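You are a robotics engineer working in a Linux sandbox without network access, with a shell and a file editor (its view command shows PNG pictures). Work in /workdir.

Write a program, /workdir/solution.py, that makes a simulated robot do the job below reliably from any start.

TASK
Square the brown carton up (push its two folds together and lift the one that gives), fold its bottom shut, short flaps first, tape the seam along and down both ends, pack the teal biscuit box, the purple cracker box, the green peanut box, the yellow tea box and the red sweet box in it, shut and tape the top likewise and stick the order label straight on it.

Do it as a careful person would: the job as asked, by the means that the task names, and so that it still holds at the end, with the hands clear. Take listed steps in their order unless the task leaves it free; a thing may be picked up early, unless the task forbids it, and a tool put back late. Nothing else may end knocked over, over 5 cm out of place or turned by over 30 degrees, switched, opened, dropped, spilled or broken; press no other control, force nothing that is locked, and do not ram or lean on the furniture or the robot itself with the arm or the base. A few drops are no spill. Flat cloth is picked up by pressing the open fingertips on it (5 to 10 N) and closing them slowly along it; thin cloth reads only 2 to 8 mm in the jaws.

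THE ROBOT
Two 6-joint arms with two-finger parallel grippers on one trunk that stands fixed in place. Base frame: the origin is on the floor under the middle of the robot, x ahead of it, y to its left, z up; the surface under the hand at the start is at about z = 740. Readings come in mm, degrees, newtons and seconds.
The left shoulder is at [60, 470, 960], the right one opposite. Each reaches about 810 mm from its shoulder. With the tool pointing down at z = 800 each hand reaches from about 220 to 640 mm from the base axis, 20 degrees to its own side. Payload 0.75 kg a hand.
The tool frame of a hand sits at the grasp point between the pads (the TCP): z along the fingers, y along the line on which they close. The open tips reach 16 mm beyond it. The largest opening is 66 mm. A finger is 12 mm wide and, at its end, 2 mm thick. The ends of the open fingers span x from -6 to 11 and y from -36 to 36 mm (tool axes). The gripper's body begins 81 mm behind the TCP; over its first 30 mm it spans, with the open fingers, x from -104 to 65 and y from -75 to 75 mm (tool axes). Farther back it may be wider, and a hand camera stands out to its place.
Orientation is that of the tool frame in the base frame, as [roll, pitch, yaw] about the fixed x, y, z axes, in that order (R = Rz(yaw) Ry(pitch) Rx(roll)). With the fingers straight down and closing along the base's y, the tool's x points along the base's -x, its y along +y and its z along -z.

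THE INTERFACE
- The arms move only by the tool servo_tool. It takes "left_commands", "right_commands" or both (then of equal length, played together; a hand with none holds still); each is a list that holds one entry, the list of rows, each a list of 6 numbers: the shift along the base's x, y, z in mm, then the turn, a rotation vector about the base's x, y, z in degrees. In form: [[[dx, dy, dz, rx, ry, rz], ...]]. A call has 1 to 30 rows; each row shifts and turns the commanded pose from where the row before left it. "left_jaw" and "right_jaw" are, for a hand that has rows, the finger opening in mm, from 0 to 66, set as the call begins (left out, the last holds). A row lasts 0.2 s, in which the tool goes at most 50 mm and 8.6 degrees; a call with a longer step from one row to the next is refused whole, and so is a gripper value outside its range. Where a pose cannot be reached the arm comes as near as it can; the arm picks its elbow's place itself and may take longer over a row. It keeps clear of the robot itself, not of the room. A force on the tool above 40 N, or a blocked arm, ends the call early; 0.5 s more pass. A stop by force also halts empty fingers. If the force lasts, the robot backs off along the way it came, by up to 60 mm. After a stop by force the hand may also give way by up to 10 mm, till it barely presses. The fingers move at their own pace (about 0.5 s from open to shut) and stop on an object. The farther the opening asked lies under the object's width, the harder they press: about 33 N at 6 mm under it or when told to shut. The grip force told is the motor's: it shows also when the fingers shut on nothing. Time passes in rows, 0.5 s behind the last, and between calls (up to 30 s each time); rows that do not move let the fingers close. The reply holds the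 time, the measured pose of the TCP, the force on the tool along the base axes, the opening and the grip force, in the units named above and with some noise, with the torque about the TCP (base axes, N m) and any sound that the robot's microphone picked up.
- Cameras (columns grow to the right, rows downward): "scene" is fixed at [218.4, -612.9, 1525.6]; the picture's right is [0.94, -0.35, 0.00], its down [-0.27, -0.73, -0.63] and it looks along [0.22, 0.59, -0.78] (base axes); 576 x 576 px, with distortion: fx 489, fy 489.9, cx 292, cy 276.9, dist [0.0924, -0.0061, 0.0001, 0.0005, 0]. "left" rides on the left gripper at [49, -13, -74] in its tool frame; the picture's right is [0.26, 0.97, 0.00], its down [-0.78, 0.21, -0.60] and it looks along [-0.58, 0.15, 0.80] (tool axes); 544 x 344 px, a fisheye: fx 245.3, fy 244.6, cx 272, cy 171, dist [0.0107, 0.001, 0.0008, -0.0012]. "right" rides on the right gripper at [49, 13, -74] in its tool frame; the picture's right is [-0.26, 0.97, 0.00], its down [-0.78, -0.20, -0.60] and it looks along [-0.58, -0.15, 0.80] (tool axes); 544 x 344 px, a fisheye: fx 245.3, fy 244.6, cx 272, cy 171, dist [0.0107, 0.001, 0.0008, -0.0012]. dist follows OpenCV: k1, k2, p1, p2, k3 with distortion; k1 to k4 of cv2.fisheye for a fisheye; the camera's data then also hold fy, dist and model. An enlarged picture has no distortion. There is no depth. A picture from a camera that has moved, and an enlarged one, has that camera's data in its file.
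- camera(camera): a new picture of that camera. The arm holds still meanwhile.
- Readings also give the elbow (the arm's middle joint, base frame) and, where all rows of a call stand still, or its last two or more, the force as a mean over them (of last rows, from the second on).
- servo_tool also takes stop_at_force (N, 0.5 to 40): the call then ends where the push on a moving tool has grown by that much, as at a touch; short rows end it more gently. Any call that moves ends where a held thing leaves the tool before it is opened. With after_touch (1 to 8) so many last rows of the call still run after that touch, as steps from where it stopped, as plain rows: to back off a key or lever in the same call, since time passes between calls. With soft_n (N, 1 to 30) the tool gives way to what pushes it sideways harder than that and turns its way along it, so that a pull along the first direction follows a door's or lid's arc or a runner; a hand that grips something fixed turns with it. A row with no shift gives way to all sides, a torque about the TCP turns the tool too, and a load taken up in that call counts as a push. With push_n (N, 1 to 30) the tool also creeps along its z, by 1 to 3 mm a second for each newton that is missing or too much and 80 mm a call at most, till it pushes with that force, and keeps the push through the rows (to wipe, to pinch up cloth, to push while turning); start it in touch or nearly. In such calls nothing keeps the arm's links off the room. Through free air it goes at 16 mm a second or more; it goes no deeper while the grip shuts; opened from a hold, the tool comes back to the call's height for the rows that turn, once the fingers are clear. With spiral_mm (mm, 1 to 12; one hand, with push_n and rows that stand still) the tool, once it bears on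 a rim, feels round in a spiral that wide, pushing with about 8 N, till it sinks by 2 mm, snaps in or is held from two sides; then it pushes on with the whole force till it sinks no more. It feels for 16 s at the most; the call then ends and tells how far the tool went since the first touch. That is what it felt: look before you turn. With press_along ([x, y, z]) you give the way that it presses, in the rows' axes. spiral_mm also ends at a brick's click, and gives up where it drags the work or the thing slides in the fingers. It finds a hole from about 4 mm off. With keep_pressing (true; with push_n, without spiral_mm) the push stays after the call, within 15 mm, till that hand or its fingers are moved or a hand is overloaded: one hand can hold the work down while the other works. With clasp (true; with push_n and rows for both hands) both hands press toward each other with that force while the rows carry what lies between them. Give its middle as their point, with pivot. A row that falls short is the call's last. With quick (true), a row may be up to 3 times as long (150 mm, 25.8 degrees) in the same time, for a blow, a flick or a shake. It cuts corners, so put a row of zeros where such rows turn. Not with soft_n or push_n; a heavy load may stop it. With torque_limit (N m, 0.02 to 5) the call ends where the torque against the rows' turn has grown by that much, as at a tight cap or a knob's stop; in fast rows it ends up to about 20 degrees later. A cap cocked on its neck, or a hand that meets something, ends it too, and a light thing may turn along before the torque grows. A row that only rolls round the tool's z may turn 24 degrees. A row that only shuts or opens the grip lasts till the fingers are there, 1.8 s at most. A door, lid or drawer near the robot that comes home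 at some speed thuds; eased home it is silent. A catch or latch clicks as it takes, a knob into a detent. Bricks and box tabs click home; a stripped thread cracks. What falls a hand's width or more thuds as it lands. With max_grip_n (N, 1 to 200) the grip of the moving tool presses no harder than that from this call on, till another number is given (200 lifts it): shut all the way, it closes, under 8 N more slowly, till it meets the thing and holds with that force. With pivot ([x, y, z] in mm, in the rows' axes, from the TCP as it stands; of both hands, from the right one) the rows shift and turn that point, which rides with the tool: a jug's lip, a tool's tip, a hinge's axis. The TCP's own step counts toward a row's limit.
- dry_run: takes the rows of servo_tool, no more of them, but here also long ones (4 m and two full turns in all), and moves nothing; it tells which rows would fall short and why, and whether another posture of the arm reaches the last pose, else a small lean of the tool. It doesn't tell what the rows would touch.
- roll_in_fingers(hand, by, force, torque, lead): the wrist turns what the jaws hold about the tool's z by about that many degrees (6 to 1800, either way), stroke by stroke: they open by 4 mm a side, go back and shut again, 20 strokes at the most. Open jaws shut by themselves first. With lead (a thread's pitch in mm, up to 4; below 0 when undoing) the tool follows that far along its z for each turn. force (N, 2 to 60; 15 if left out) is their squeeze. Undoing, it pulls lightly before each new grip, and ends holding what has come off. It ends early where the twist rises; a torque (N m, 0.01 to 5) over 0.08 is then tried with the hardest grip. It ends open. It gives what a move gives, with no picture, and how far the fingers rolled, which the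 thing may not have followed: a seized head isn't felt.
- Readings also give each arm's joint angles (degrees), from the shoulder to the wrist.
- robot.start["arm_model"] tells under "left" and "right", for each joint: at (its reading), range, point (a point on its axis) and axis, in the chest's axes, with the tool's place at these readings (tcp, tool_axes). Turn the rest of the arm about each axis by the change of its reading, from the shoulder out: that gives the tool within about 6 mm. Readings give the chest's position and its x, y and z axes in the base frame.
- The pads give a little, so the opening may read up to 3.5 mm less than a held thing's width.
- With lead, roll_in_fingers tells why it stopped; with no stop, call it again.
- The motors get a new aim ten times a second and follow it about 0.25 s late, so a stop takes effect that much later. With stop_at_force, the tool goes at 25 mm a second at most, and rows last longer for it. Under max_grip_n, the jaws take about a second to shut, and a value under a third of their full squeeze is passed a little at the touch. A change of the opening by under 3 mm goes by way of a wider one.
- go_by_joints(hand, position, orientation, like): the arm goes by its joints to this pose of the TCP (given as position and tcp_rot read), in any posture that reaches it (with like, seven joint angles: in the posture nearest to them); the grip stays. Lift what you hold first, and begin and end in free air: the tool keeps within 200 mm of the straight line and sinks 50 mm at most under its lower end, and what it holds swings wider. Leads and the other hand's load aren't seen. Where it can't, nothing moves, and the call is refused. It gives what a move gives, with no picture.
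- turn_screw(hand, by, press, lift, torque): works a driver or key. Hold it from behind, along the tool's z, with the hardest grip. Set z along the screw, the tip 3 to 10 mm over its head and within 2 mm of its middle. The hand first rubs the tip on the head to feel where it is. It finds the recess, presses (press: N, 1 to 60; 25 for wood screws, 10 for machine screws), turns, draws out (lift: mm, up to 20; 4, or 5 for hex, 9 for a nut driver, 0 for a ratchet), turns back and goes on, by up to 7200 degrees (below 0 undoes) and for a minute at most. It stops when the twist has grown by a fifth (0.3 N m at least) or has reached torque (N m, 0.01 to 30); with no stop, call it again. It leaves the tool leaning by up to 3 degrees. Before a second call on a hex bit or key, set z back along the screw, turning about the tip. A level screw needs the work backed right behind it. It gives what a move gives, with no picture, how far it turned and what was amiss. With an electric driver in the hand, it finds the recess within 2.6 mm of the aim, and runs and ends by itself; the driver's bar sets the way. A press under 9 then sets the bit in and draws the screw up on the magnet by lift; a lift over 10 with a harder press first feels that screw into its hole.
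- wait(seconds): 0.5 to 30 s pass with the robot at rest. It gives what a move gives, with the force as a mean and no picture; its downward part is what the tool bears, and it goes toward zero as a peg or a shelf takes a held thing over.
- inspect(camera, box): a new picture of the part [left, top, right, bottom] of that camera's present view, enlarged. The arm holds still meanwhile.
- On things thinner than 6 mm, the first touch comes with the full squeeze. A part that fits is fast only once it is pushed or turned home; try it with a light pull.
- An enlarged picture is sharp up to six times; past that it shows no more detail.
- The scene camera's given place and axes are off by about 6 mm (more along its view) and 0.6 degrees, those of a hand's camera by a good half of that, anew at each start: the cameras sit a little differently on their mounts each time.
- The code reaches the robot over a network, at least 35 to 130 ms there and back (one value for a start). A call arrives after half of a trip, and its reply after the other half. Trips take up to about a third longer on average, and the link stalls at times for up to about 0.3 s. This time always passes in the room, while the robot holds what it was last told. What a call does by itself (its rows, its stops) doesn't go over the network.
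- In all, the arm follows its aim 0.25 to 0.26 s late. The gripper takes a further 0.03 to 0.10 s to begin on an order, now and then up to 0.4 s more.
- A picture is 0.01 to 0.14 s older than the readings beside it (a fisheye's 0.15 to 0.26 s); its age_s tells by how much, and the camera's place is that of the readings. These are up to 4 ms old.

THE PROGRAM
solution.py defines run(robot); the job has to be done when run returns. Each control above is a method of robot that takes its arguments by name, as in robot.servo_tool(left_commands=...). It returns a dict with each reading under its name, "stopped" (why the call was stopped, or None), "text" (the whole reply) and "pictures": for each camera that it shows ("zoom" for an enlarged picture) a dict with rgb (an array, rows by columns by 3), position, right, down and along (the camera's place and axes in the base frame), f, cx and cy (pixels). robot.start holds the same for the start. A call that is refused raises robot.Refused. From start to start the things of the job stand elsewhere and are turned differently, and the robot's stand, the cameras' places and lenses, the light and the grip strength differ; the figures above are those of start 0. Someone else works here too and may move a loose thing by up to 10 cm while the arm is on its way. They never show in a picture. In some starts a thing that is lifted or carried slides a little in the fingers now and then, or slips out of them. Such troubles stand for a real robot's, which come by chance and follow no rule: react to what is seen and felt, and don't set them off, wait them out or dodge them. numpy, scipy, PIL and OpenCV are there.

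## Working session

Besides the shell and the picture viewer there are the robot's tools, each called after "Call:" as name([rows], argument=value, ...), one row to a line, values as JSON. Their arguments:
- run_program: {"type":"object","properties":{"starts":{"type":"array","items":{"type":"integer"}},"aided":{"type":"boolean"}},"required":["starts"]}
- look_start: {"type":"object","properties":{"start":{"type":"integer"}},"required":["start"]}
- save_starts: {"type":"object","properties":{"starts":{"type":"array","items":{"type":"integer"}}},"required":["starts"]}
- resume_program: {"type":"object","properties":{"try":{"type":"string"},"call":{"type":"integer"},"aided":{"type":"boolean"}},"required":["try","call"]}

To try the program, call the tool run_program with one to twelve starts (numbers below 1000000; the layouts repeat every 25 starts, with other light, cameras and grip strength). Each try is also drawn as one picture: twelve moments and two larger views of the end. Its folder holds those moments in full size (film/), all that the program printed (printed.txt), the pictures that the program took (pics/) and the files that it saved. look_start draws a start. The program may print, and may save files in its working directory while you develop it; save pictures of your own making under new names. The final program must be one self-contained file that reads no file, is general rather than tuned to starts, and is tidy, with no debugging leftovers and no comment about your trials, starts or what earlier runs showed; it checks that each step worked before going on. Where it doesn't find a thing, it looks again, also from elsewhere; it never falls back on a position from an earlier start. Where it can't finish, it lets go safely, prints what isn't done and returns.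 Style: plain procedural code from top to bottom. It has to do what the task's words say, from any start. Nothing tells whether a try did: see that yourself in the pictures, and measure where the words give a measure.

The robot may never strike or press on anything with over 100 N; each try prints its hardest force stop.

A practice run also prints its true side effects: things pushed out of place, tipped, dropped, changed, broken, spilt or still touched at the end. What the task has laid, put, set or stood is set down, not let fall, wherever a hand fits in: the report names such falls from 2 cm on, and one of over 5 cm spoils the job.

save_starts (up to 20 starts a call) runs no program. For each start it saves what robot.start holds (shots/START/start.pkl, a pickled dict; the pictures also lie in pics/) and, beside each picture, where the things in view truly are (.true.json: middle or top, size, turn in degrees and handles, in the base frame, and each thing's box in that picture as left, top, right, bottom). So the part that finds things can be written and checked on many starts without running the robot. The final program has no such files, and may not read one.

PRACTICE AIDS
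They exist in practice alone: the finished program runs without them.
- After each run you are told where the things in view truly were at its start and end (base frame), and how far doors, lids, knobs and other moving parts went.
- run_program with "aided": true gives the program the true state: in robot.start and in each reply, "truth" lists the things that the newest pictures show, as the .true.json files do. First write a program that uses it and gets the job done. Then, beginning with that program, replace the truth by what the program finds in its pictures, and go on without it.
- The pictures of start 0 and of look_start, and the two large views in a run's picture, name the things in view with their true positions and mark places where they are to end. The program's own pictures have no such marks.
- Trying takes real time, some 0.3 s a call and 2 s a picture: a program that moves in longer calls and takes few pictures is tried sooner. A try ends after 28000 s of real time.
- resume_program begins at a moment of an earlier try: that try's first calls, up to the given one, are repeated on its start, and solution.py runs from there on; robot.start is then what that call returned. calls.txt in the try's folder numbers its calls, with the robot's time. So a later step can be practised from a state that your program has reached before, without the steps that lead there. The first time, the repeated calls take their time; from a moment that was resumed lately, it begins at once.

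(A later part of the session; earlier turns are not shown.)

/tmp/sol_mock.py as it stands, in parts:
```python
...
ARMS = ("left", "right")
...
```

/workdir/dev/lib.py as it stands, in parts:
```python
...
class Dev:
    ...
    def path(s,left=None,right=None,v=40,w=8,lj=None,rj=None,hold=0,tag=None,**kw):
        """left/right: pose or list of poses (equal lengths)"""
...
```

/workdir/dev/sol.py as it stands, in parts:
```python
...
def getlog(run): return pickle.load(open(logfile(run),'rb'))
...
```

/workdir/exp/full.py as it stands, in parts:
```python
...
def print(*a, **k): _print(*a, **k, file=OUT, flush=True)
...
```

Call:
run_program(starts=[2,1,6,24], aided=true)

```text
start 2: the program ran to its end; ended at 48 s after 43 calls; force stops 0; side effects: none; picture: runs/077_start2/film.png
truly, at the start (base frame, mm): brown carton middle [434.0, 50.0, 742.0], turned -90.0 degrees; teal biscuit box middle [359.0, 225.0, 758.0], turned 2.0 degrees; brown carton inside top [384.0, 50.0, 818.0], turned -90.0 degrees; purple cracker box middle [319.0, 326.0, 760.0], turned 175.0 degrees; green peanut box middle [509.0, 253.0, 757.0], turned -135.0 degrees; yellow tea box middle [667.0, 123.0, 761.0], turned 96.0 degrees; red sweet box middle [606.0, 313.0, 753.0], turned -93.0 degrees; order label middle [649.0, -145.0, 815.0], turned -90.0 degrees; brown carton back bottom flap middle [340.0, -100.0, 751.0], turned to 0.0 degrees (shut 90.0, open 0.0); brown carton front bottom flap middle [340.0, 50.0, 742.0], turned to 0.0 degrees (shut 90.0, open 0.0); brown carton back wall middle [434.0, -100.0, 751.0], turned to 178.0 degrees (shut 90.0, open 0.0); brown carton left bottom flap middle [344.0, 85.0, 748.0], turned to 0.0 degrees (shut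 90.0, open 0.0); brown carton left wall middle [434.0, 85.0, 748.0], turned to 2.0 degrees (shut 90.0, open 0.0); brown carton back top flap middle [528.0, -100.0, 751.0], turned to 0.0 degrees (shut 90.0, open 0.0); brown carton front top flap middle [528.0, 50.0, 742.0], turned to 0.0 degrees (shut 90.0, open 0.0); brown carton left top flap middle [524.0, 85.0, 748.0], turned to 0.0 degrees (shut 90.0, open 0.0)
truly, at the end (base frame, mm): brown carton middle [434.0, 50.0, 742.0], turned -90.0 degrees; teal biscuit box middle [359.0, 225.0, 758.0], turned 2.0 degrees; brown carton inside top [384.0, 50.0, 818.0], turned -90.0 degrees; purple cracker box middle [319.0, 326.0, 760.0], turned 175.0 degrees; green peanut box middle [509.0, 253.0, 757.0], turned -135.0 degrees; yellow tea box middle [667.0, 123.0, 761.0], turned 96.0 degrees; red sweet box middle [606.0, 313.0, 753.0], turned -93.0 degrees; order label middle [649.0, -145.0, 815.0], turned -90.0 degrees; blue towel middle [385.0, -545.0, 767.0], its own corners [[467.0, -512.0, 768.0], [392.0, -566.0, 752.0], [437.0, -632.0, 756.0], [357.0, -468.0, 748.0]], 21% lying open; white tray middle [389.0, -540.0, 754.0], turned -90.0 degrees; red tape gun middle [473.0, -316.0, 769.0], turned 2.0 degrees; yellow collar middle [547.0, -463.0, 762.0], turned 90.0 degrees; red ticket holder middle [572.0, -518.0, 766.0], turned 180.0 degrees; silver stem middle [600.0, -462.0, 796.0], turned 90.0 degrees; brown carton right bottom flap middle [344.0, -135.0, 744.0], turned to -0.0 degrees (shut 90.0, open 0.0)
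truly, parts that move: brown carton back bottom flap turns from 90 (shut) to 0 (open) degrees: 0 at the start, 0 to 0 on the way, 0 at the end; brown carton front bottom flap turns from 90 (shut) to 0 (open) degrees: 0 at the start, 0 to 0 on the way, 0 at the end; brown carton back wall turns from 90 (shut) to 0 (open) degrees: 178 at the start, 178 to 178 on the way, 178 at the end; brown carton left bottom flap turns from 90 (shut) to 0 (open) degrees: 0 at the start, 0 to 0 on the way, 0 at the end; brown carton left wall turns from 90 (shut) to 0 (open) degrees: 2 at the start, 2 to 2 on the way, 2 at the end; brown carton back top flap turns from 90 (shut) to 0 (open) degrees: 0 at the start, 0 to 0 on the way, 0 at the end; brown carton front top flap turns from 90 (shut) to 0 (open) degrees: 0 at the start, 0 to 0 on the way, 0 at the end; brown carton left top flap turns from 90 (shut) to 0 (open) degrees: 0 at the start, 0 to 0 on the way, 0 at the end
layout 2 inliers [ 93 121 125 188 142 207 269 212 242 197  68  36 165 278 340]
FAILED in  call 42 t 35.0 StopIteration()

start 1: the program ran to its end; ended at 324 s after 182 calls; force stops 1, the hardest at 40 N; side effects: order box back bottom is still touched; order box front bottom is still touched; picture: runs/077_start1/film.png
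truly, at the start (base frame, mm): brown carton middle [420.0, -211.0, 742.0], turned -95.0 degrees; teal biscuit box middle [369.0, -20.0, 758.0], turned 25.0 degrees; brown carton inside top [371.0, -207.0, 818.0], turned -95.0 degrees; purple cracker box middle [334.0, 86.0, 760.0], turned 175.0 degrees; green peanut box middle [510.0, -49.0, 757.0], turned 5.0 degrees; yellow tea box middle [657.0, -172.0, 761.0], turned 141.0 degrees; red sweet box middle [533.0, 33.0, 753.0], turned 83.0 degrees; order label middle [638.0, -373.0, 815.0], turned -99.0 degrees; brown carton back bottom flap middle [313.0, -352.0, 751.0], turned to 0.0 degrees (shut 90.0, open 0.0); brown carton back wall middle [406.0, -361.0, 751.0], turned to 178.0 degrees (shut 90.0, open 0.0); brown carton right bottom flap middle [313.0, -387.0, 744.0], turned to -0.0 degrees (shut 90.0, open 0.0); brown carton right wall middle [403.0, -396.0, 744.0], turned to 2.0 degrees (shut 90.0, open 0.0); brown carton back top flap middle [499.0, -369.0, 751.0], turned to 0.0 degrees (shut 90.0, open 0.0); brown carton front bottom flap middle [327.0, -202.0, 742.0], turned to 0.0 degrees (shut 90.0, open 0.0); brown carton left bottom flap middle [334.0, -168.0, 748.0], turned to 0.0 degrees (shut 90.0, open 0.0); brown carton left wall middle [423.0, -176.0, 748.0], turned to 2.0 degrees (shut 90.0, open 0.0)
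truly, at the end (base frame, mm): brown carton middle [365.0, -287.0, 871.0], turned -42.0 degrees; teal biscuit box middle [369.0, -13.0, 758.0], turned 21.0 degrees; brown carton inside top [416.0, -230.0, 921.0], turned -42.0 degrees; purple cracker box middle [334.0, 86.0, 760.0], turned 175.0 degrees; green peanut box middle [510.0, -45.0, 757.0], turned 1.0 degrees; yellow tea box middle [657.0, -172.0, 761.0], turned 141.0 degrees; red sweet box middle [533.0, 33.0, 753.0], turned 83.0 degrees; order label middle [638.0, -373.0, 815.0], turned -99.0 degrees; brown carton left bottom flap middle [362.0, -184.0, 920.0], turned to 94.2 degrees (shut 90.0, open 0.0); brown carton left wall middle [335.0, -157.0, 871.0], turned to 87.4 degrees (shut 90.0, open 0.0); brown carton front bottom flap middle [390.0, -259.0, 927.0], turned to 90.4 degrees (shut 90.0, open 0.0); brown carton back bottom flap middle [447.0, -205.0, 927.0], turned to 90.4 degrees (shut 90.0, open 0.0); brown carton back wall middle [472.0, -176.0, 871.0], turned to 92.6 degrees (shut 90.0, open 0.0); brown carton left top flap middle [336.0, -158.0, 781.0], turned to 0.8 degrees (shut 90.0, open 0.0); brown carton right bottom flap middle [475.0, -280.0, 922.0], turned to 92.0 degrees (shut 90.0, open 0.0); brown carton front top flap middle [368.0, -284.0, 777.0], turned to 6.0 degrees (shut 90.0, open 0.0)
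truly, parts that move: brown carton back bottom flap turns from 90 (shut) to 0 (open) degrees: 0 at the start, -10.3 to 90.4 on the way, 90.4 at the end; brown carton back wall turns from 90 (shut) to 0 (open) degrees: 178 at the start, 45 to 178 on the way, 92.6 at the end; brown carton right bottom flap turns from 90 (shut) to 0 (open) degrees: -0 at the start, -0 to 153.1 on the way, 92 at the end; brown carton right wall turns from 90 (shut) to 0 (open) degrees: 2 at the start, 2 to 135 on the way, 87.4 at the end; brown carton back top flap turns from 90 (shut) to 0 (open) degrees: 0 at the start, -1.8 to 1.1 on the way, -1.8 at the end; brown carton front bottom flap turns from 90 (shut) to 0 (open) degrees: 0 at the start, -0.2 to 90.4 on the way, 90.4 at the end; brown carton left bottom flap turns from 90 (shut) to 0 (open) degrees: 0 at the start, 0 to 156.6 on the way, 94.2 at the end; brown carton left wall turns from 90 (shut) to 0 (open) degrees: 2 at the start, 2 to 91.2 on the way, 87.4 at the end
layout 1 inliers [ 35   1 195  37 166  42 167 143  37 118   0  60  91  34 162]
FAILED in fetch_gun call 181 t 324.3 Trouble('the right arm was stopped: out of reach')

start 6: the program ran to its end; ended at 568 s after 310 calls; force stops 1, the hardest at 41 N; side effects: order peanuts is still touched; teal biscuit box was let fall 3 cm into its place; picture: runs/077_start6/film.png
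truly, at the start (base frame, mm): teal biscuit box middle [393.0, 70.0, 758.0], turned -13.0 degrees; brown carton inside top [377.0, -101.0, 818.0], turned -110.0 degrees; purple cracker box middle [328.0, 170.0, 760.0], turned 4.0 degrees; green peanut box middle [627.0, -53.0, 757.0], turned 126.0 degrees; yellow tea box middle [592.0, 155.0, 761.0], turned -180.0 degrees; red sweet box middle [543.0, 64.0, 753.0], turned -89.0 degrees; order label middle [630.0, -317.0, 815.0], turned -87.0 degrees; brown carton left bottom flap middle [351.0, -55.0, 748.0], turned to 0.0 degrees (shut 90.0, open 0.0); brown carton back bottom flap middle [285.0, -227.0, 751.0], turned to 0.0 degrees (shut 90.0, open 0.0); brown carton front bottom flap middle [336.0, -86.0, 742.0], turned to 0.0 degrees (shut 90.0, open 0.0); brown carton left wall middle [436.0, -85.0, 748.0], turned to 2.0 degrees (shut 90.0, open 0.0); brown carton back wall middle [374.0, -259.0, 751.0], turned to 178.0 degrees (shut 90.0, open 0.0); brown carton right bottom flap middle [277.0, -262.0, 744.0], turned to -0.0 degrees (shut 90.0, open 0.0); brown carton right wall middle [362.0, -292.0, 744.0], turned to 2.0 degrees (shut 90.0, open 0.0); brown carton back top flap middle [462.0, -291.0, 751.0], turned to 0.0 degrees (shut 90.0, open 0.0); brown carton left top flap middle [520.0, -115.0, 748.0], turned to 0.0 degrees (shut 90.0, open 0.0)
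truly, at the end (base frame, mm): brown carton middle [371.0, -356.0, 742.0], turned -24.0 degrees; teal biscuit box middle [453.0, -205.0, 760.0], turned -146.0 degrees; purple cracker box middle [328.0, 170.0, 760.0], turned 4.0 degrees; green peanut box middle [362.0, -328.0, 916.0], turned 66.0 degrees; yellow tea box middle [592.0, 155.0, 761.0], turned -180.0 degrees; red sweet box middle [543.0, 64.0, 753.0], turned -89.0 degrees; order label middle [630.0, -317.0, 815.0], turned -87.0 degrees; brown carton back wall middle [373.0, -358.0, 896.0], turned to 90.9 degrees (shut 90.0, open 0.0); brown carton back top flap middle [411.0, -272.0, 888.0], turned to 11.4 degrees (shut 90.0, open 0.0); brown carton back bottom flap middle [340.0, -430.0, 865.0], turned to 52.0 degrees (shut 90.0, open 0.0); brown carton left top flap middle [307.0, -230.0, 819.0], turned to 1.2 degrees (shut 90.0, open 0.0); brown carton left wall middle [270.0, -311.0, 819.0], turned to 89.1 degrees (shut 90.0, open 0.0); brown carton left bottom flap middle [283.0, -375.0, 818.0], turned to 89.2 degrees (shut 90.0, open 0.0); brown carton right top flap middle [511.0, -320.0, 819.0], turned to 0.0 degrees (shut 90.0, open 0.0); brown carton right wall middle [474.0, -402.0, 819.0], turned to 89.1 degrees (shut 90.0, open 0.0); brown carton front top flap middle [409.0, -271.0, 742.0], turned to -0.4 degrees (shut 90.0, open 0.0)
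truly, parts that move: brown carton left bottom flap turns from 90 (shut) to 0 (open) degrees: 0 at the start, 0 to 153.8 on the way, 89.2 at the end; brown carton back bottom flap turns from 90 (shut) to 0 (open) degrees: 0 at the start, -8 to 90.4 on the way, 52 at the end; brown carton front bottom flap turns from 90 (shut) to 0 (open) degrees: 0 at the start, 0 to 90.4 on the way, 52.5 at the end; brown carton left wall turns from 90 (shut) to 0 (open) degrees: 2 at the start, 2 to 92.4 on the way, 89.1 at the end; brown carton back wall turns from 90 (shut) to 0 (open) degrees: 178 at the start, 45 to 178 on the way, 90.9 at the end; brown carton right bottom flap turns from 90 (shut) to 0 (open) degrees: -0 at the start, -0 to 153.3 on the way, 88.1 at the end; brown carton right wall turns from 90 (shut) to 0 (open) degrees: 2 at the start, 2 to 135.1 on the way, 89.1 at the end; brown carton back top flap turns from 90 (shut) to 0 (open) degrees: 0 at the start, -2.9 to 34.5 on the way, 11.4 at the end
layout 6 inliers [ 71  14 206 102 180  78 200 157  57 209   0 171 133 137 286]
FAILED in pick_box call 309 t 567.4 Trouble('the right arm was stopped: stopped in row 8 (right hand): the force on the tool passed its limit at 41 N (the readings are from after the stop); the commanded pose is now the measured one')

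start 24: the program ran to its end; ended at 515 s after 228 calls; force stops 0; side effects: none; picture: runs/077_start24/film.png
truly, at the start (base frame, mm): brown carton middle [364.0, -19.0, 742.0], turned -70.0 degrees; teal biscuit box middle [341.0, 154.0, 758.0], turned 7.0 degrees; brown carton inside top [317.0, -36.0, 818.0], turned -70.0 degrees; purple cracker box middle [356.0, 260.0, 760.0], turned -9.0 degrees; green peanut box middle [518.0, 176.0, 757.0], turned 12.0 degrees; yellow tea box middle [475.0, 263.0, 761.0], turned -90.0 degrees; red sweet box middle [567.0, 47.0, 753.0], turned 31.0 degrees; order label middle [634.0, -106.0, 815.0], turned -97.0 degrees; brown carton left bottom flap middle [267.0, -16.0, 748.0], turned to 0.0 degrees (shut 90.0, open 0.0); brown carton front bottom flap middle [276.0, -51.0, 742.0], turned to 0.0 degrees (shut 90.0, open 0.0); brown carton left wall middle [352.0, 14.0, 748.0], turned to 2.0 degrees (shut 90.0, open 0.0); brown carton left top flap middle [437.0, 44.0, 748.0], turned to 0.0 degrees (shut 90.0, open 0.0); brown carton back bottom flap middle [326.0, -192.0, 751.0], turned to 0.0 degrees (shut 90.0, open 0.0); brown carton back wall middle [414.0, -160.0, 751.0], turned to 178.0 degrees (shut 90.0, open 0.0); brown carton right bottom flap middle [341.0, -224.0, 744.0], turned to -0.0 degrees (shut 90.0, open 0.0); brown carton front top flap middle [452.0, 12.0, 742.0], turned to 0.0 degrees (shut 90.0, open 0.0)
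truly, at the end (base frame, mm): brown carton middle [437.0, -9.0, 797.0], turned -91.0 degrees; teal biscuit box middle [340.0, 155.0, 758.0], turned 5.0 degrees; green peanut box middle [518.0, 176.0, 757.0], turned 12.0 degrees; yellow tea box middle [475.0, 263.0, 761.0], turned -90.0 degrees; red sweet box middle [567.0, 47.0, 753.0], turned 31.0 degrees; order label middle [634.0, -106.0, 815.0], turned -97.0 degrees; brown carton right wall middle [358.0, -121.0, 797.0], turned to 88.3 degrees (shut 90.0, open 0.0); brown carton right top flap middle [358.0, -121.0, 887.0], turned to -0.0 degrees (shut 90.0, open 0.0); brown carton back wall middle [283.0, -10.0, 797.0], turned to 91.7 degrees (shut 90.0, open 0.0); brown carton front top flap middle [436.0, -8.0, 891.0], turned to 1.3 degrees (shut 90.0, open 0.0); brown carton back bottom flap middle [321.0, -10.0, 742.0], turned to 90.4 degrees (shut 90.0, open 0.0); brown carton front bottom flap middle [399.0, -8.0, 742.0], turned to 90.3 degrees (shut 90.0, open 0.0); brown carton back top flap middle [284.0, -10.0, 891.0], turned to 1.0 degrees (shut 90.0, open 0.0); brown carton left bottom flap middle [362.0, 65.0, 747.0], turned to 91.7 degrees (shut 90.0, open 0.0); red tape gun middle [464.0, -354.0, 769.0], turned 20.0 degrees; brown carton left wall middle [362.0, 103.0, 797.0], turned to 88.3 degrees (shut 90.0, open 0.0)
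truly, parts that move: brown carton left bottom flap turns from 90 (shut) to 0 (open) degrees: 0 at the start, 0 to 157.6 on the way, 91.7 at the end; brown carton front bottom flap turns from 90 (shut) to 0 (open) degrees: 0 at the start, -1.5 to 90.5 on the way, 90.3 at the end; brown carton left wall turns from 90 (shut) to 0 (open) degrees: 2 at the start, 2 to 93.6 on the way, 88.3 at the end; brown carton left top flap turns from 90 (shut) to 0 (open) degrees: 0 at the start, 0 to 0 on the way, 0 at the end; brown carton back bottom flap turns from 90 (shut) to 0 (open) degrees: 0 at the start, -7.8 to 90.7 on the way, 90.4 at the end; brown carton back wall turns from 90 (shut) to 0 (open) degrees: 178 at the start, 45 to 178 on the way, 91.7 at the end; brown carton right bottom flap turns from 90 (shut) to 0 (open) degrees: -0 at the start, -0.9 to 158.5 on the way, 93.5 at the end; brown carton front top flap turns from 90 (shut) to 0 (open) degrees: 0 at the start, 0 to 2.5 on the way, 1.3 at the end
layout 24 inliers [24 42 38 74 13 81 73 79 72 37 17  0 52 90 82]
FAILED in turn_over call 227 t 515.3 Trouble('the left arm was stopped: out of reach')
```

```bash
cd /workdir; tail -n 2 /tmp/mk* | grep -v '^!!' | grep -v '^$' | paste - - - | cut -c1-200; cut -c1-190 runs/077_start1/marks.txt
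```

```text
==> /tmp/mk0 <==	done 800.6 cpu 187	mock ok, time 801 calls 320
==> /tmp/mk1 <==	done 768.8 cpu 83	mock ok, time 769 calls 309
==> /tmp/mk10 <==	FAILED in best_place call 100 t 260.2 Trouble('there is no good place for the carton')	mock ok, time 260 calls 100
==> /tmp/mk11 <==	done 782.4 cpu 113	mock ok, time 782 calls 311
==> /tmp/mk12 <==	done 802.0 cpu 91	mock ok, time 802 calls 323
==> /tmp/mk13 <==	done 779.8 cpu 88	mock ok, time 780 calls 312
==> /tmp/mk14 <==	FAILED in best_place call 100 t 257.4 Trouble('there is no good place for the carton')	mock ok, time 257 calls 100
==> /tmp/mk15 <==	FAILED in best_place call 103 t 266.8 Trouble('there is no good place for the carton')	mock ok, time 267 calls 103
==> /tmp/mk16 <==	FAILED in pick_box call 125 t 326.2 Trouble('the left hand cannot get at the carton')	mock ok, time 326 calls 125
==> /tmp/mk17 <==	done 828.4 cpu 101	mock ok, time 828 calls 332
==> /tmp/mk18 <==	done 804.8 cpu 127	mock ok, time 805 calls 321
==> /tmp/mk19 <==	done 819.8 cpu 120	mock ok, time 820 calls 329
==> /tmp/mk2 <==	done 709.2 cpu 80	mock ok, time 709 calls 273
==> /tmp/mk20 <==	FAILED in drag_nearer call 159 t 389.4 Trouble('the teal box could not be picked up')	mock ok, time 389 calls 159
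==> /tmp/mk21 <==	FAILED in best_place call 100 t 259.6 Trouble('there is no good place for the carton')	mock ok, time 260 calls 100
==> /tmp/mk22 <==	done 728.4 cpu 71	mock ok, time 728 calls 282
==> /tmp/mk23 <==	done 796.0 cpu 121	mock ok, time 796 calls 321
==> /tmp/mk24 <==	FAILED in pick_box call 127 t 332.4 Trouble('the left hand cannot get at the carton')	mock ok, time 332 calls 127
==> /tmp/mk3 <==	FAILED in best_place call 107 t 278.8 Trouble('there is no good place for the carton')	mock ok, time 279 calls 107
==> /tmp/mk4 <==	FAILED in best_place call 100 t 260.2 Trouble('there is no good place for the carton')	mock ok, time 260 calls 100
==> /tmp/mk5 <==	FAILED in pick_box call 125 t 332.0 Trouble('the left hand cannot get at the carton')	mock ok, time 332 calls 125
==> /tmp/mk6 <==	done 793.4 cpu 107	mock ok, time 793 calls 325
==> /tmp/mk7 <==	FAILED in pick_box call 120 t 318.2 Trouble('the left hand cannot get at the carton')	mock ok, time 318 calls 120
==> /tmp/mk8 <==	FAILED in best_place call 103 t 266.4 Trouble('there is no good place for the carton')	mock ok, time 266 calls 103
==> /tmp/mk9 <==	done 721.2 cpu 113	mock ok, time 721 calls 277
[ 1.4  0.1 -0.3 -0.8 -1.9  2.2] [ 0.6 -0.   0.1 -4.2  2.2  0. ] [ 1.1 -1.8 -3.3  0.1 -0.1 -0. ] [ 0.9 -1.3 -0.9  0.2  0.   0. ] [ 0.3 -5.1 -0.4 -0.1  0.  -0.5]
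tube [ 420. -211.] -5 2.0
== drag_tube [] call 38 t 37.4
tube [ 362. -226.] -1 2.0
== square_up [] call 44 t 69.7
[51] landed {'left': np.float64(1.4007021348163562), 'right': np.float64(-0.6888730139500012)} |L [386 -99 743] e[-1  5  2] r1 F[-13  21  13] w0 |R [ 345 -498  741] e[-2  1  2] r1 F[-9  1 25
     wall 2 [ 362. -226.] -1
[56] shoved |L [386 -98 743] e[0 6 0] r1 F[0 1 5] w0 |R [ 346 -477  742] e[-2  7  0] r1 F[ 6 -3 -6] w0
     wall 2 [ 362. -207.] -3
[57] opening 2.0 12 374.7 |L [386 -96 743] e[-1  2  0] r0 F[8 0 0] w0 |R [ 342 -473  743] e[-4  4  0] r1 F[  5 -14  -6] w0
     wall 2 [ 360. -205.] -4
[58] opening 7 17 374.7 |L [385 -95 744] e[-1  3  0] r0 F[6 5 3] w0 |R [ 340 -471  755] e[-5  5 -1] r1 F[  2 -17  -6] w0
     wall 2 [ 359. -203.] -4
[59] opening 14 20 374.9 |L [386 -94 744] e[-1  4  0] r1 F[ 0 14  8] w0 |R [ 341 -469  773] e[-4  4  0] r1 F[  0 -22  -3] w0
     wall 2 [ 360. -202.] -4
[60] opening 24 18 375.4 |L [386 -92 743] e[0 5 0] r1 F[8 1 8] w0 |R [ 342 -464  799] e[-4  0  1] r1 F[ -2 -22  -2] w0
     wall 2 [ 360. -200.] -4
trying again: the carton lifted without opening
tube [ 363. -199.] -4 2.0
== drag_tube [] call 67 t 110.1
tube [ 371. -228.] 1 2.0
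== square_up [] call 73 t 126.4
[80] landed {'left': np.float64(1.1990574134813414), 'right': np.float64(-0.408758744101533)} |L [ 392 -106  743] e[ 0 -1  2] r0 F[-7 11  9] w0 |R [ 362 -502  742] e[-3 -2  2] r0 F[-7  0 21]
     wall 2 [ 371. -228.] 1
[85] shoved |L [ 392 -105  743] e[0 0 0] r0 F[-6 10  5] w0 |R [ 362 -484  744] e[-3  2  0] r1 F[ 7 -8 -7] w0
     wall 2 [ 371. -214.] 0
[86] opening 2.0 12 375.8 |L [ 392 -104  743] e[0 1 0] r0 F[7 3 9] w0 |R [ 360 -483  745] e[-2  1  1] r1 F[  6 -16  -6] w0
     wall 2 [ 370. -213.] -1
[87] opening 7 17 374.6 |L [ 392 -103  744] e[0 1 0] r1 F[-4 22  9] w0 |R [ 358 -480  757] e[-4  3  0] r1 F[  3 -20  -5] w0
     wall 6 [ 367. -212.] -3
[88] opening 14 20 373.1 |L [ 392 -102  743] e[0 2 0] r1 F[ 9  1 10] w0 |R [ 357 -476  775] e[-5  4  0] r1 F[ -2 -21  -3] w0
     wall 13 [ 366. -211.] -3
[89] opening 24 18 368.8 |L [ 392 -102  743] e[0 1 0] r1 F[ 2 10  8] w0 |R [ 359 -468  803] e[-3  3  3] r1 F[  0 -19   0] w0
     wall 24 [ 366. -211.] -3
[90] opening 32 11 363.3 |L [ 391 -102  743] e[0 1 0] r0 F[-4 18  4] w0 |R [ 360 -460  821] e[-1  3  2] r0 F[  6 -13   0] w0
     wall 32 [ 366. -211.] -3
[91] opening 40 7 356.6 |L [ 391 -102  743] e[0 0 0] r0 F[ 12 -10   1] w0 |R [ 360 -450  838] e[-2  2  1] r0 F[-2 -7 -4] w0
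     wall 39 [ 365. -212.] -3
[92] opening 50 5 344.9 |L [ 391 -102  743] e[0 0 0] r0 F[ 13 -14  -2] w0 |R [ 360 -432  858] e[-1  2  1] r0 F[-1 -4 -6] w0
     wall 49 [ 365. -212.] -3
[93] opening 60 4 332.7 |L [ 391 -102  743] e[-1  0  0] r0 F[ 12 -14  -1] w0 |R [ 360 -414  872] e[-1 -1 -1] r0 F[-7 -7  3] w0
     wall 58 [ 364. -212.] -4
[94] opening 70 4 316.4 |L [ 391 -102  743] e[-1  0  0] r0 F[ 6 -5 -2] w0 |R [ 360 -391  885] e[-1 -1 -1] r0 F[-6 -8  6] w0
     wall 68 [ 363. -212.] -4
[95] opening 82 3 294.4 |L [ 391 -102  744] e[-1  0  0] r0 F[ 8 -9  1] w0 |R [ 361 -361  894] e[ 1 -1  0] r0 F[-5 -8  4] w0
     wall 80 [ 363. -211.] -4
[96] pressed |L [ 391 -101  744] e[-1  0  0] r0 F[ 8 -9 -2] w0 |R [ 362 -346  896] e[ 2 -2  0] r1 F[-4 -8 17] w0
     wall 86 [ 362. -211.] -4
[99] past |R [ 364 -314  895] e[ 5 -1  2] r1 F[ 0 -4 15] w0
     wall 98 [ 362. -211.] -4
[100] past |R [ 360 -276  883] e[ 2  7 -1] r1 F[ 0  0 10] w0
     wall 115 [ 354. -216.] -4
[101] past |R [ 355 -250  864] e[-3  6 -6] r1 F[1 2 6] w0
     wall 130 [ 348. -223.] -4
[102] past |R [ 359 -236  854] e[ 1 -3  3] r1 F[ -6 -10  21] w0
     wall 135 [ 350. -221.] -4
  [103] STOP stopped in row 2 (right hand): the force on the tool passed its limit at 40 N (the readings are from after the stop); the commanded pose is now the measured one
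trying again: the right arm was stopped: stopped in row 2 (right hand): the force on the tool passed its limit at 40 N (the readings are from after the stop); the commanded pose is now the m
tube [ 355. -199.] -4 82.7
== best_place [] call 107 t 181.0
   -> [ 415. -230.] 136
== stand_up [] call 107 t 181.0
tube [ 355. -199.] -4 82.7
[113] pinched |R [ 263 -206  898] e[ 3  3 10] r2 F[-3 -2 21] w8
     wall 84 [ 355. -199.] -4
[115] swung |R [ 481 -186  981] e[0 1 0] r0 F[2 1 3] w2
     wall 81 [ 378. -271.] 47
[116] down |R [ 483 -186  966] e[1 1 3] r0 F[0 0 2] w2
     wall 81 [ 374. -275.] 46
[118] upright |R [ 483 -188  962] e[ 1 -1 -1] r0 F[2 1 4] w54
     wall 81 [ 378. -274.] 47
  K122 [ 437. -225.  871.] up 1.0 h 134 
  K124 [ 437. -225.  871.] up 1.0 h 134 
== fold_short_flap [0] call 124 t 222.6
  K126 [ 437. -225.  871.] up 1.0 h 134 
[130] astride |R [-91 -28 167] e[-1  2 -4] r1 F[-1 -2  7] w66
[131] low |R [-91 -29 147] e[ 1  1 -1] r1 F[-1 -1  8] w50
[132] squeezed |R [-98 -30 149] e[3 0 1] r1 F[3 7 0] w26
[135] left |R [-89 -32 305] e[ 1 -2  4] r1 F[ 0 -1 -5] w66
  K137 [ 430. -229.  871.] up 1.0 h 136 baB=-4 bw=93 riB=112
== fold_short_flap [1] call 137 t 251.0
  K138 [ 430. -229.  871.] up 1.0 h 136 baB=-4 bw=93 riB=112
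[142] astride |R [ 97 -29 171] e[7 1 0] r1 F[ 0 -1  8] w66
[143] low |R [ 94 -28 146] e[ 2  2 -2] r1 F[ 0 -1  7] w50
[144] squeezed |R [103 -29 145] e[ 2  1 -3] r0 F[0 0 1] w26
[147] left |R [ 90 -31 303] e[ 0 -1  2] r1 F[-1 -2 -5] w66
  K149 [ 427. -224.  871.] up 1.0 h 138 baB=-4 bw=93 leB=94 riB=93
  K151 [ 427. -224.  871.] up 1.0 h 138 baB=-4 bw=93 leB=94 riB=93
  K153 [ 427. -224.  871.] up 1.0 h 138 baB=-4 bw=93 leB=94 riB=93
  K155 [ 427. -224.  871.] up 1.0 h 138 baB=-4 bw=93 leB=94 riB=93
  K157 [ 427. -224.  871.] up 1.0 h 138 baB=-4 bw=93 leB=94 riB=93
== fold_long_flap [2] call 157 t 278.1
  K159 [ 427. -224.  871.] up 1.0 h 138 baB=-4 bw=93 leB=94 riB=93
[163] long |R [ -9 -19 181] e[ 1  4 -7] r1 F[3 7 3] w36
== fold_long_flap [3] call 165 t 296.4
  K166 [ 424. -227.  871.] up 1.0 h 137 baB=-4 bw=93 frB=50 leB=94 riB=93
[171] long |R [-10 -25 208] e[ 0 -1  2] r0 F[ 1 -6 12] w36
== hold_flaps [] call 171 t 307.9
  K173 [ 416. -235.  871.] up 1.0 h 138 baB=72 bw=93 frB=67 leB=94 riB=92
[180] held |L [ 84   6 195] e[0 6 6] r1 F[-9  6 31] w62 |R [-29 -36 250] e[1 0 4] r1 F[-1 -2 -5] w36
== fetch_gun [] call 180 t 320.9
Traceback (most recent call last):
  File "solution.py", line 2131, in guarded
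    try: f(*a); _print('done', S.reading['time_s'], 'cpu', round(time.process_time()))
         ~^^^^
  File "solution.py", line 1877, in run
    close_and_tape()
    ~~~~~~~~~~~~~~^^
  File "solution.py", line 1851, in close_and_tape
    fetch_gun()
    ~~~~~~~~~^^
  File "solution.py", line 2115, in g
    r = f(*a, **k)
  File "solution.py", line 1272, in fetch_gun
    grasp = approach("right", gun_options(S.gun), 50, "the tape gun", ["gun"]).grasp
            ~~~~~~~~^^^^^^^^^^^^^^^^^^^^^^^^^^^^^^^^^^^^^^^^^^^^^^^^^^^^^^^^^^
  File "solution.py", line 2036, in approach
    try: return _approach(arm, options, jaw, what, ignore, least)
                ~~~~~~~~~^^^^^^^^^^^^^^^^^^^^^^^^^^^^^^^^^^^^^^^^
  File "solution.py", line 583, in approach
    travel(arm, best.first, None if S.load[arm].blocks else jaw)
    ~~~~~~^^^^^^^^^^^^^^^^^^^^^^^^^^^^^^^^^^^^^^^^^^^^^^^^^^^^^^
  File "solution.py", line 558, in travel
    run_way(arm, route(arm, target, max(opening(arm), jaw or 0)), jaw, speed=speed, turn=speed / 5)
    ~~~~~~~^^^^^^^^^^^^^^^^^^^^^^^^^^^^^^^^^^^^^^^^^^^^^^^^^^^^^^^^^^^^^^^^^^^^^^^^^^^^^^^^^^^^^^^^
  File "solution.py", line 547, in run_way
    raise Trouble(f"the {arm} arm was stopped: {reason}")
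<run_path>.Trouble: the right arm was stopped: out of reach
```

View /workdir/runs/077_start1/film.png

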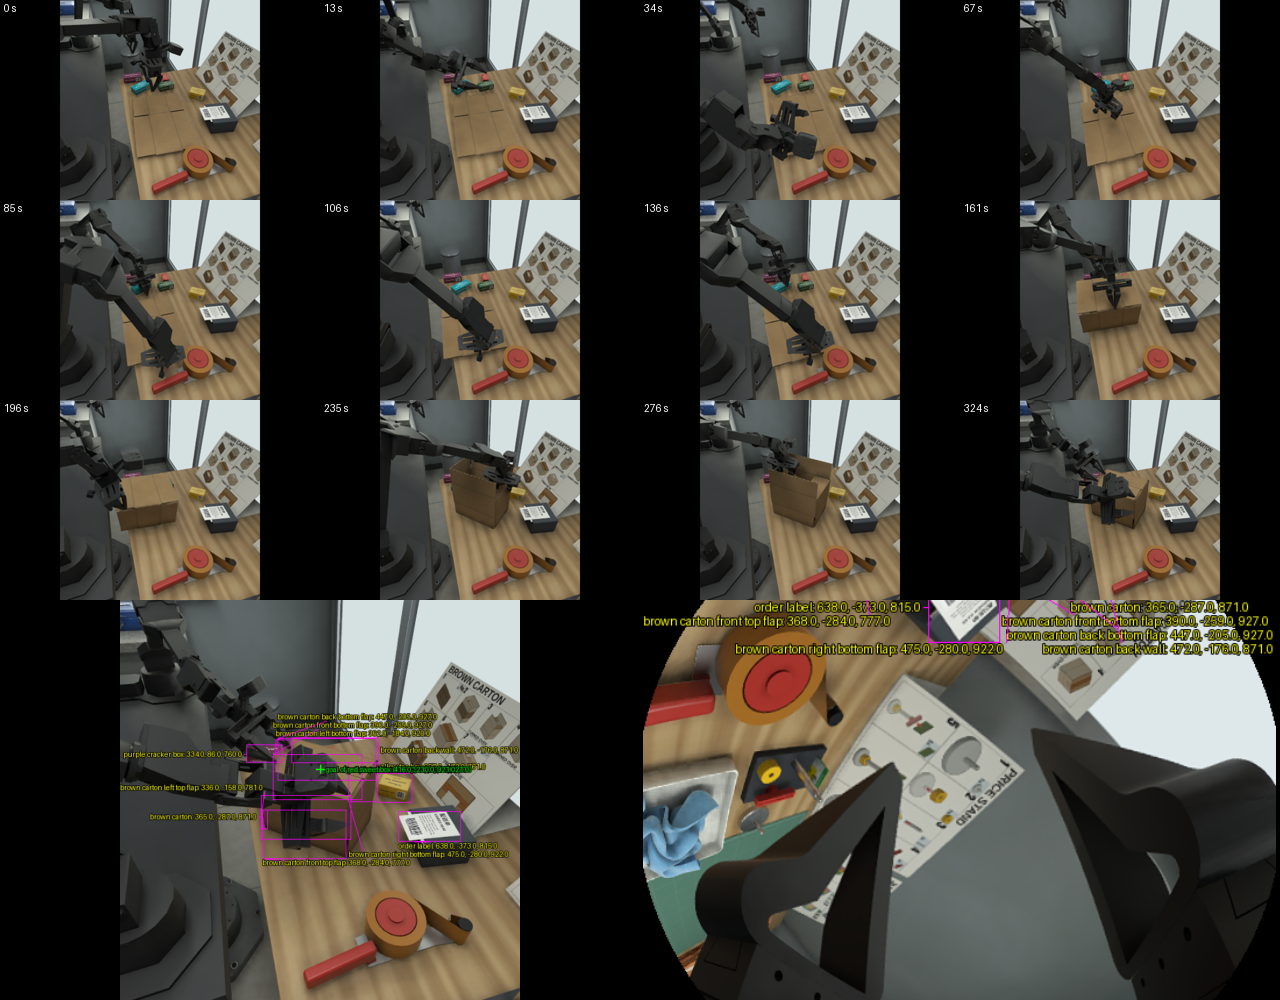

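```bash
cd /workdir && ls -l --time-style=full-iso runs/077_start*/log2.pkl; cat > /tmp/t8.py <<'E'
import sys; sys.path.insert(0,'/workdir/dev')
from sol import *
for run in ('077_start1','077_start24','077_start6'):
    st,log=getlog(run)
    for n,(name,kw,r,s) in enumerate(log):
        t=[l for l in r['text'].split('\n') if l.strip() and not l.startswith(('time_s','left_','right_','chest','left joints','right joints','stops so far'))]
        if name=='servo_tool' and t: print(run,n+1,[k for k in kw if 'comm' in k],[len(kw[k][0]) for k in kw if 'comm' in k],' / '.join(t)[:420])
    name,kw,r,s=log[-2]
    for a in ARMS: print(a,'before',log[-3][3]['q'][a],'wanted',s['q'][a],'got',r[a+'_joint angles'])
E
timeout 100 python3 /tmp/t8.py
```

```text
-rw-r--r-- 1 agent agent 288884861 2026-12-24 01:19:24.521323667 +0000 runs/077_start1/log2.pkl
-rw-r--r-- 1 agent agent  77277254 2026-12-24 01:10:35.133304319 +0000 runs/077_start2/log2.pkl
-rw-r--r-- 1 agent agent 357300093 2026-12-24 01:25:02.005336002 +0000 runs/077_start24/log2.pkl
-rw-r--r-- 1 agent agent 491079945 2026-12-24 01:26:40.777339612 +0000 runs/077_start6/log2.pkl
077_start1 103 ['right_commands'] [2] stopped in row 2 (right hand): the force on the tool passed its limit at 40 N (the readings are from after the stop); the commanded pose is now the measured one
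077_start1 181 ['right_commands'] [30] right hand out of reach, approached as far as the arm can: row 11 (row 11: the arm can't take that pose from this posture; short by 15.0 mm and 6.0 degrees)
left before [ 72.9  47.4  55.6 -47.6  34.7  60.2] wanted [ 72.9  47.4  55.6 -47.6  34.7  60.2] got [72.1, 47.3, 0.0, 55.5, -48.4, 36.3, 59.0]
right before [  20.5   -2.7  126.3   91.5   23.1 -105.9] wanted [-27.   -3.4 138.6  48.3  22.   97.8] got [0.7, -30.9, 0.0, 148.9, 37.2, 1.2, 3.0]
077_start24 190 ['right_commands'] [9] heard: rip
077_start24 195 ['right_commands'] [4] heard: rip
077_start24 196 ['right_commands'] [8] heard: rip
077_start24 200 ['right_commands'] [21] heard: rip, rip, rip, rip
077_start24 203 ['right_commands'] [3] heard: rip
077_start24 204 ['right_commands'] [9] heard: rip
077_start24 205 ['right_commands'] [21] heard: snap
077_start24 227 ['left_commands'] [30] left hand out of reach, approached as far as the arm can: row 14 (row 14: the arm can't take that pose from this posture; short by 9.0 mm and 4.0 degrees)
left before [  28.    28.9  119.1  -85.7  -48.7 -141.4] wanted [  8.3 -37.  133.6 -12.2  54.8 -20.2] got [18.9, -0.9, 0.0, 125.8, -39.9, -0.2, -100.5]
right before [ 40.2  22.3 137.3 160.   40.5 -52.1] wanted [ 40.2  22.3 137.3 160.   40.5 -52.1] got [39.9, 23.1, 0.0, 137.3, 160.6, 42.8, -51.0]
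077_start6 309 ['right_commands'] [9] stopped in row 8 (right hand): the force on the tool passed its limit at 41 N (the readings are from after the stop); the commanded pose is now the measured one
left before [  5. -48. 136.   0.  72.   0.] wanted [  5. -48. 136.   0.  72.   0.] got [4.7, -48.3, 0.0, 136.1, 2.8, 71.3, 0.1]
right before [ 13.8 -11.2 114.1  25.9  67.  -59.1] wanted [ 13.8   5.1 131.4  40.4  38.4 -82. ] got [14.6, -4.3, 0.0, 126.1, 33.9, 47.3, -70.0]
```

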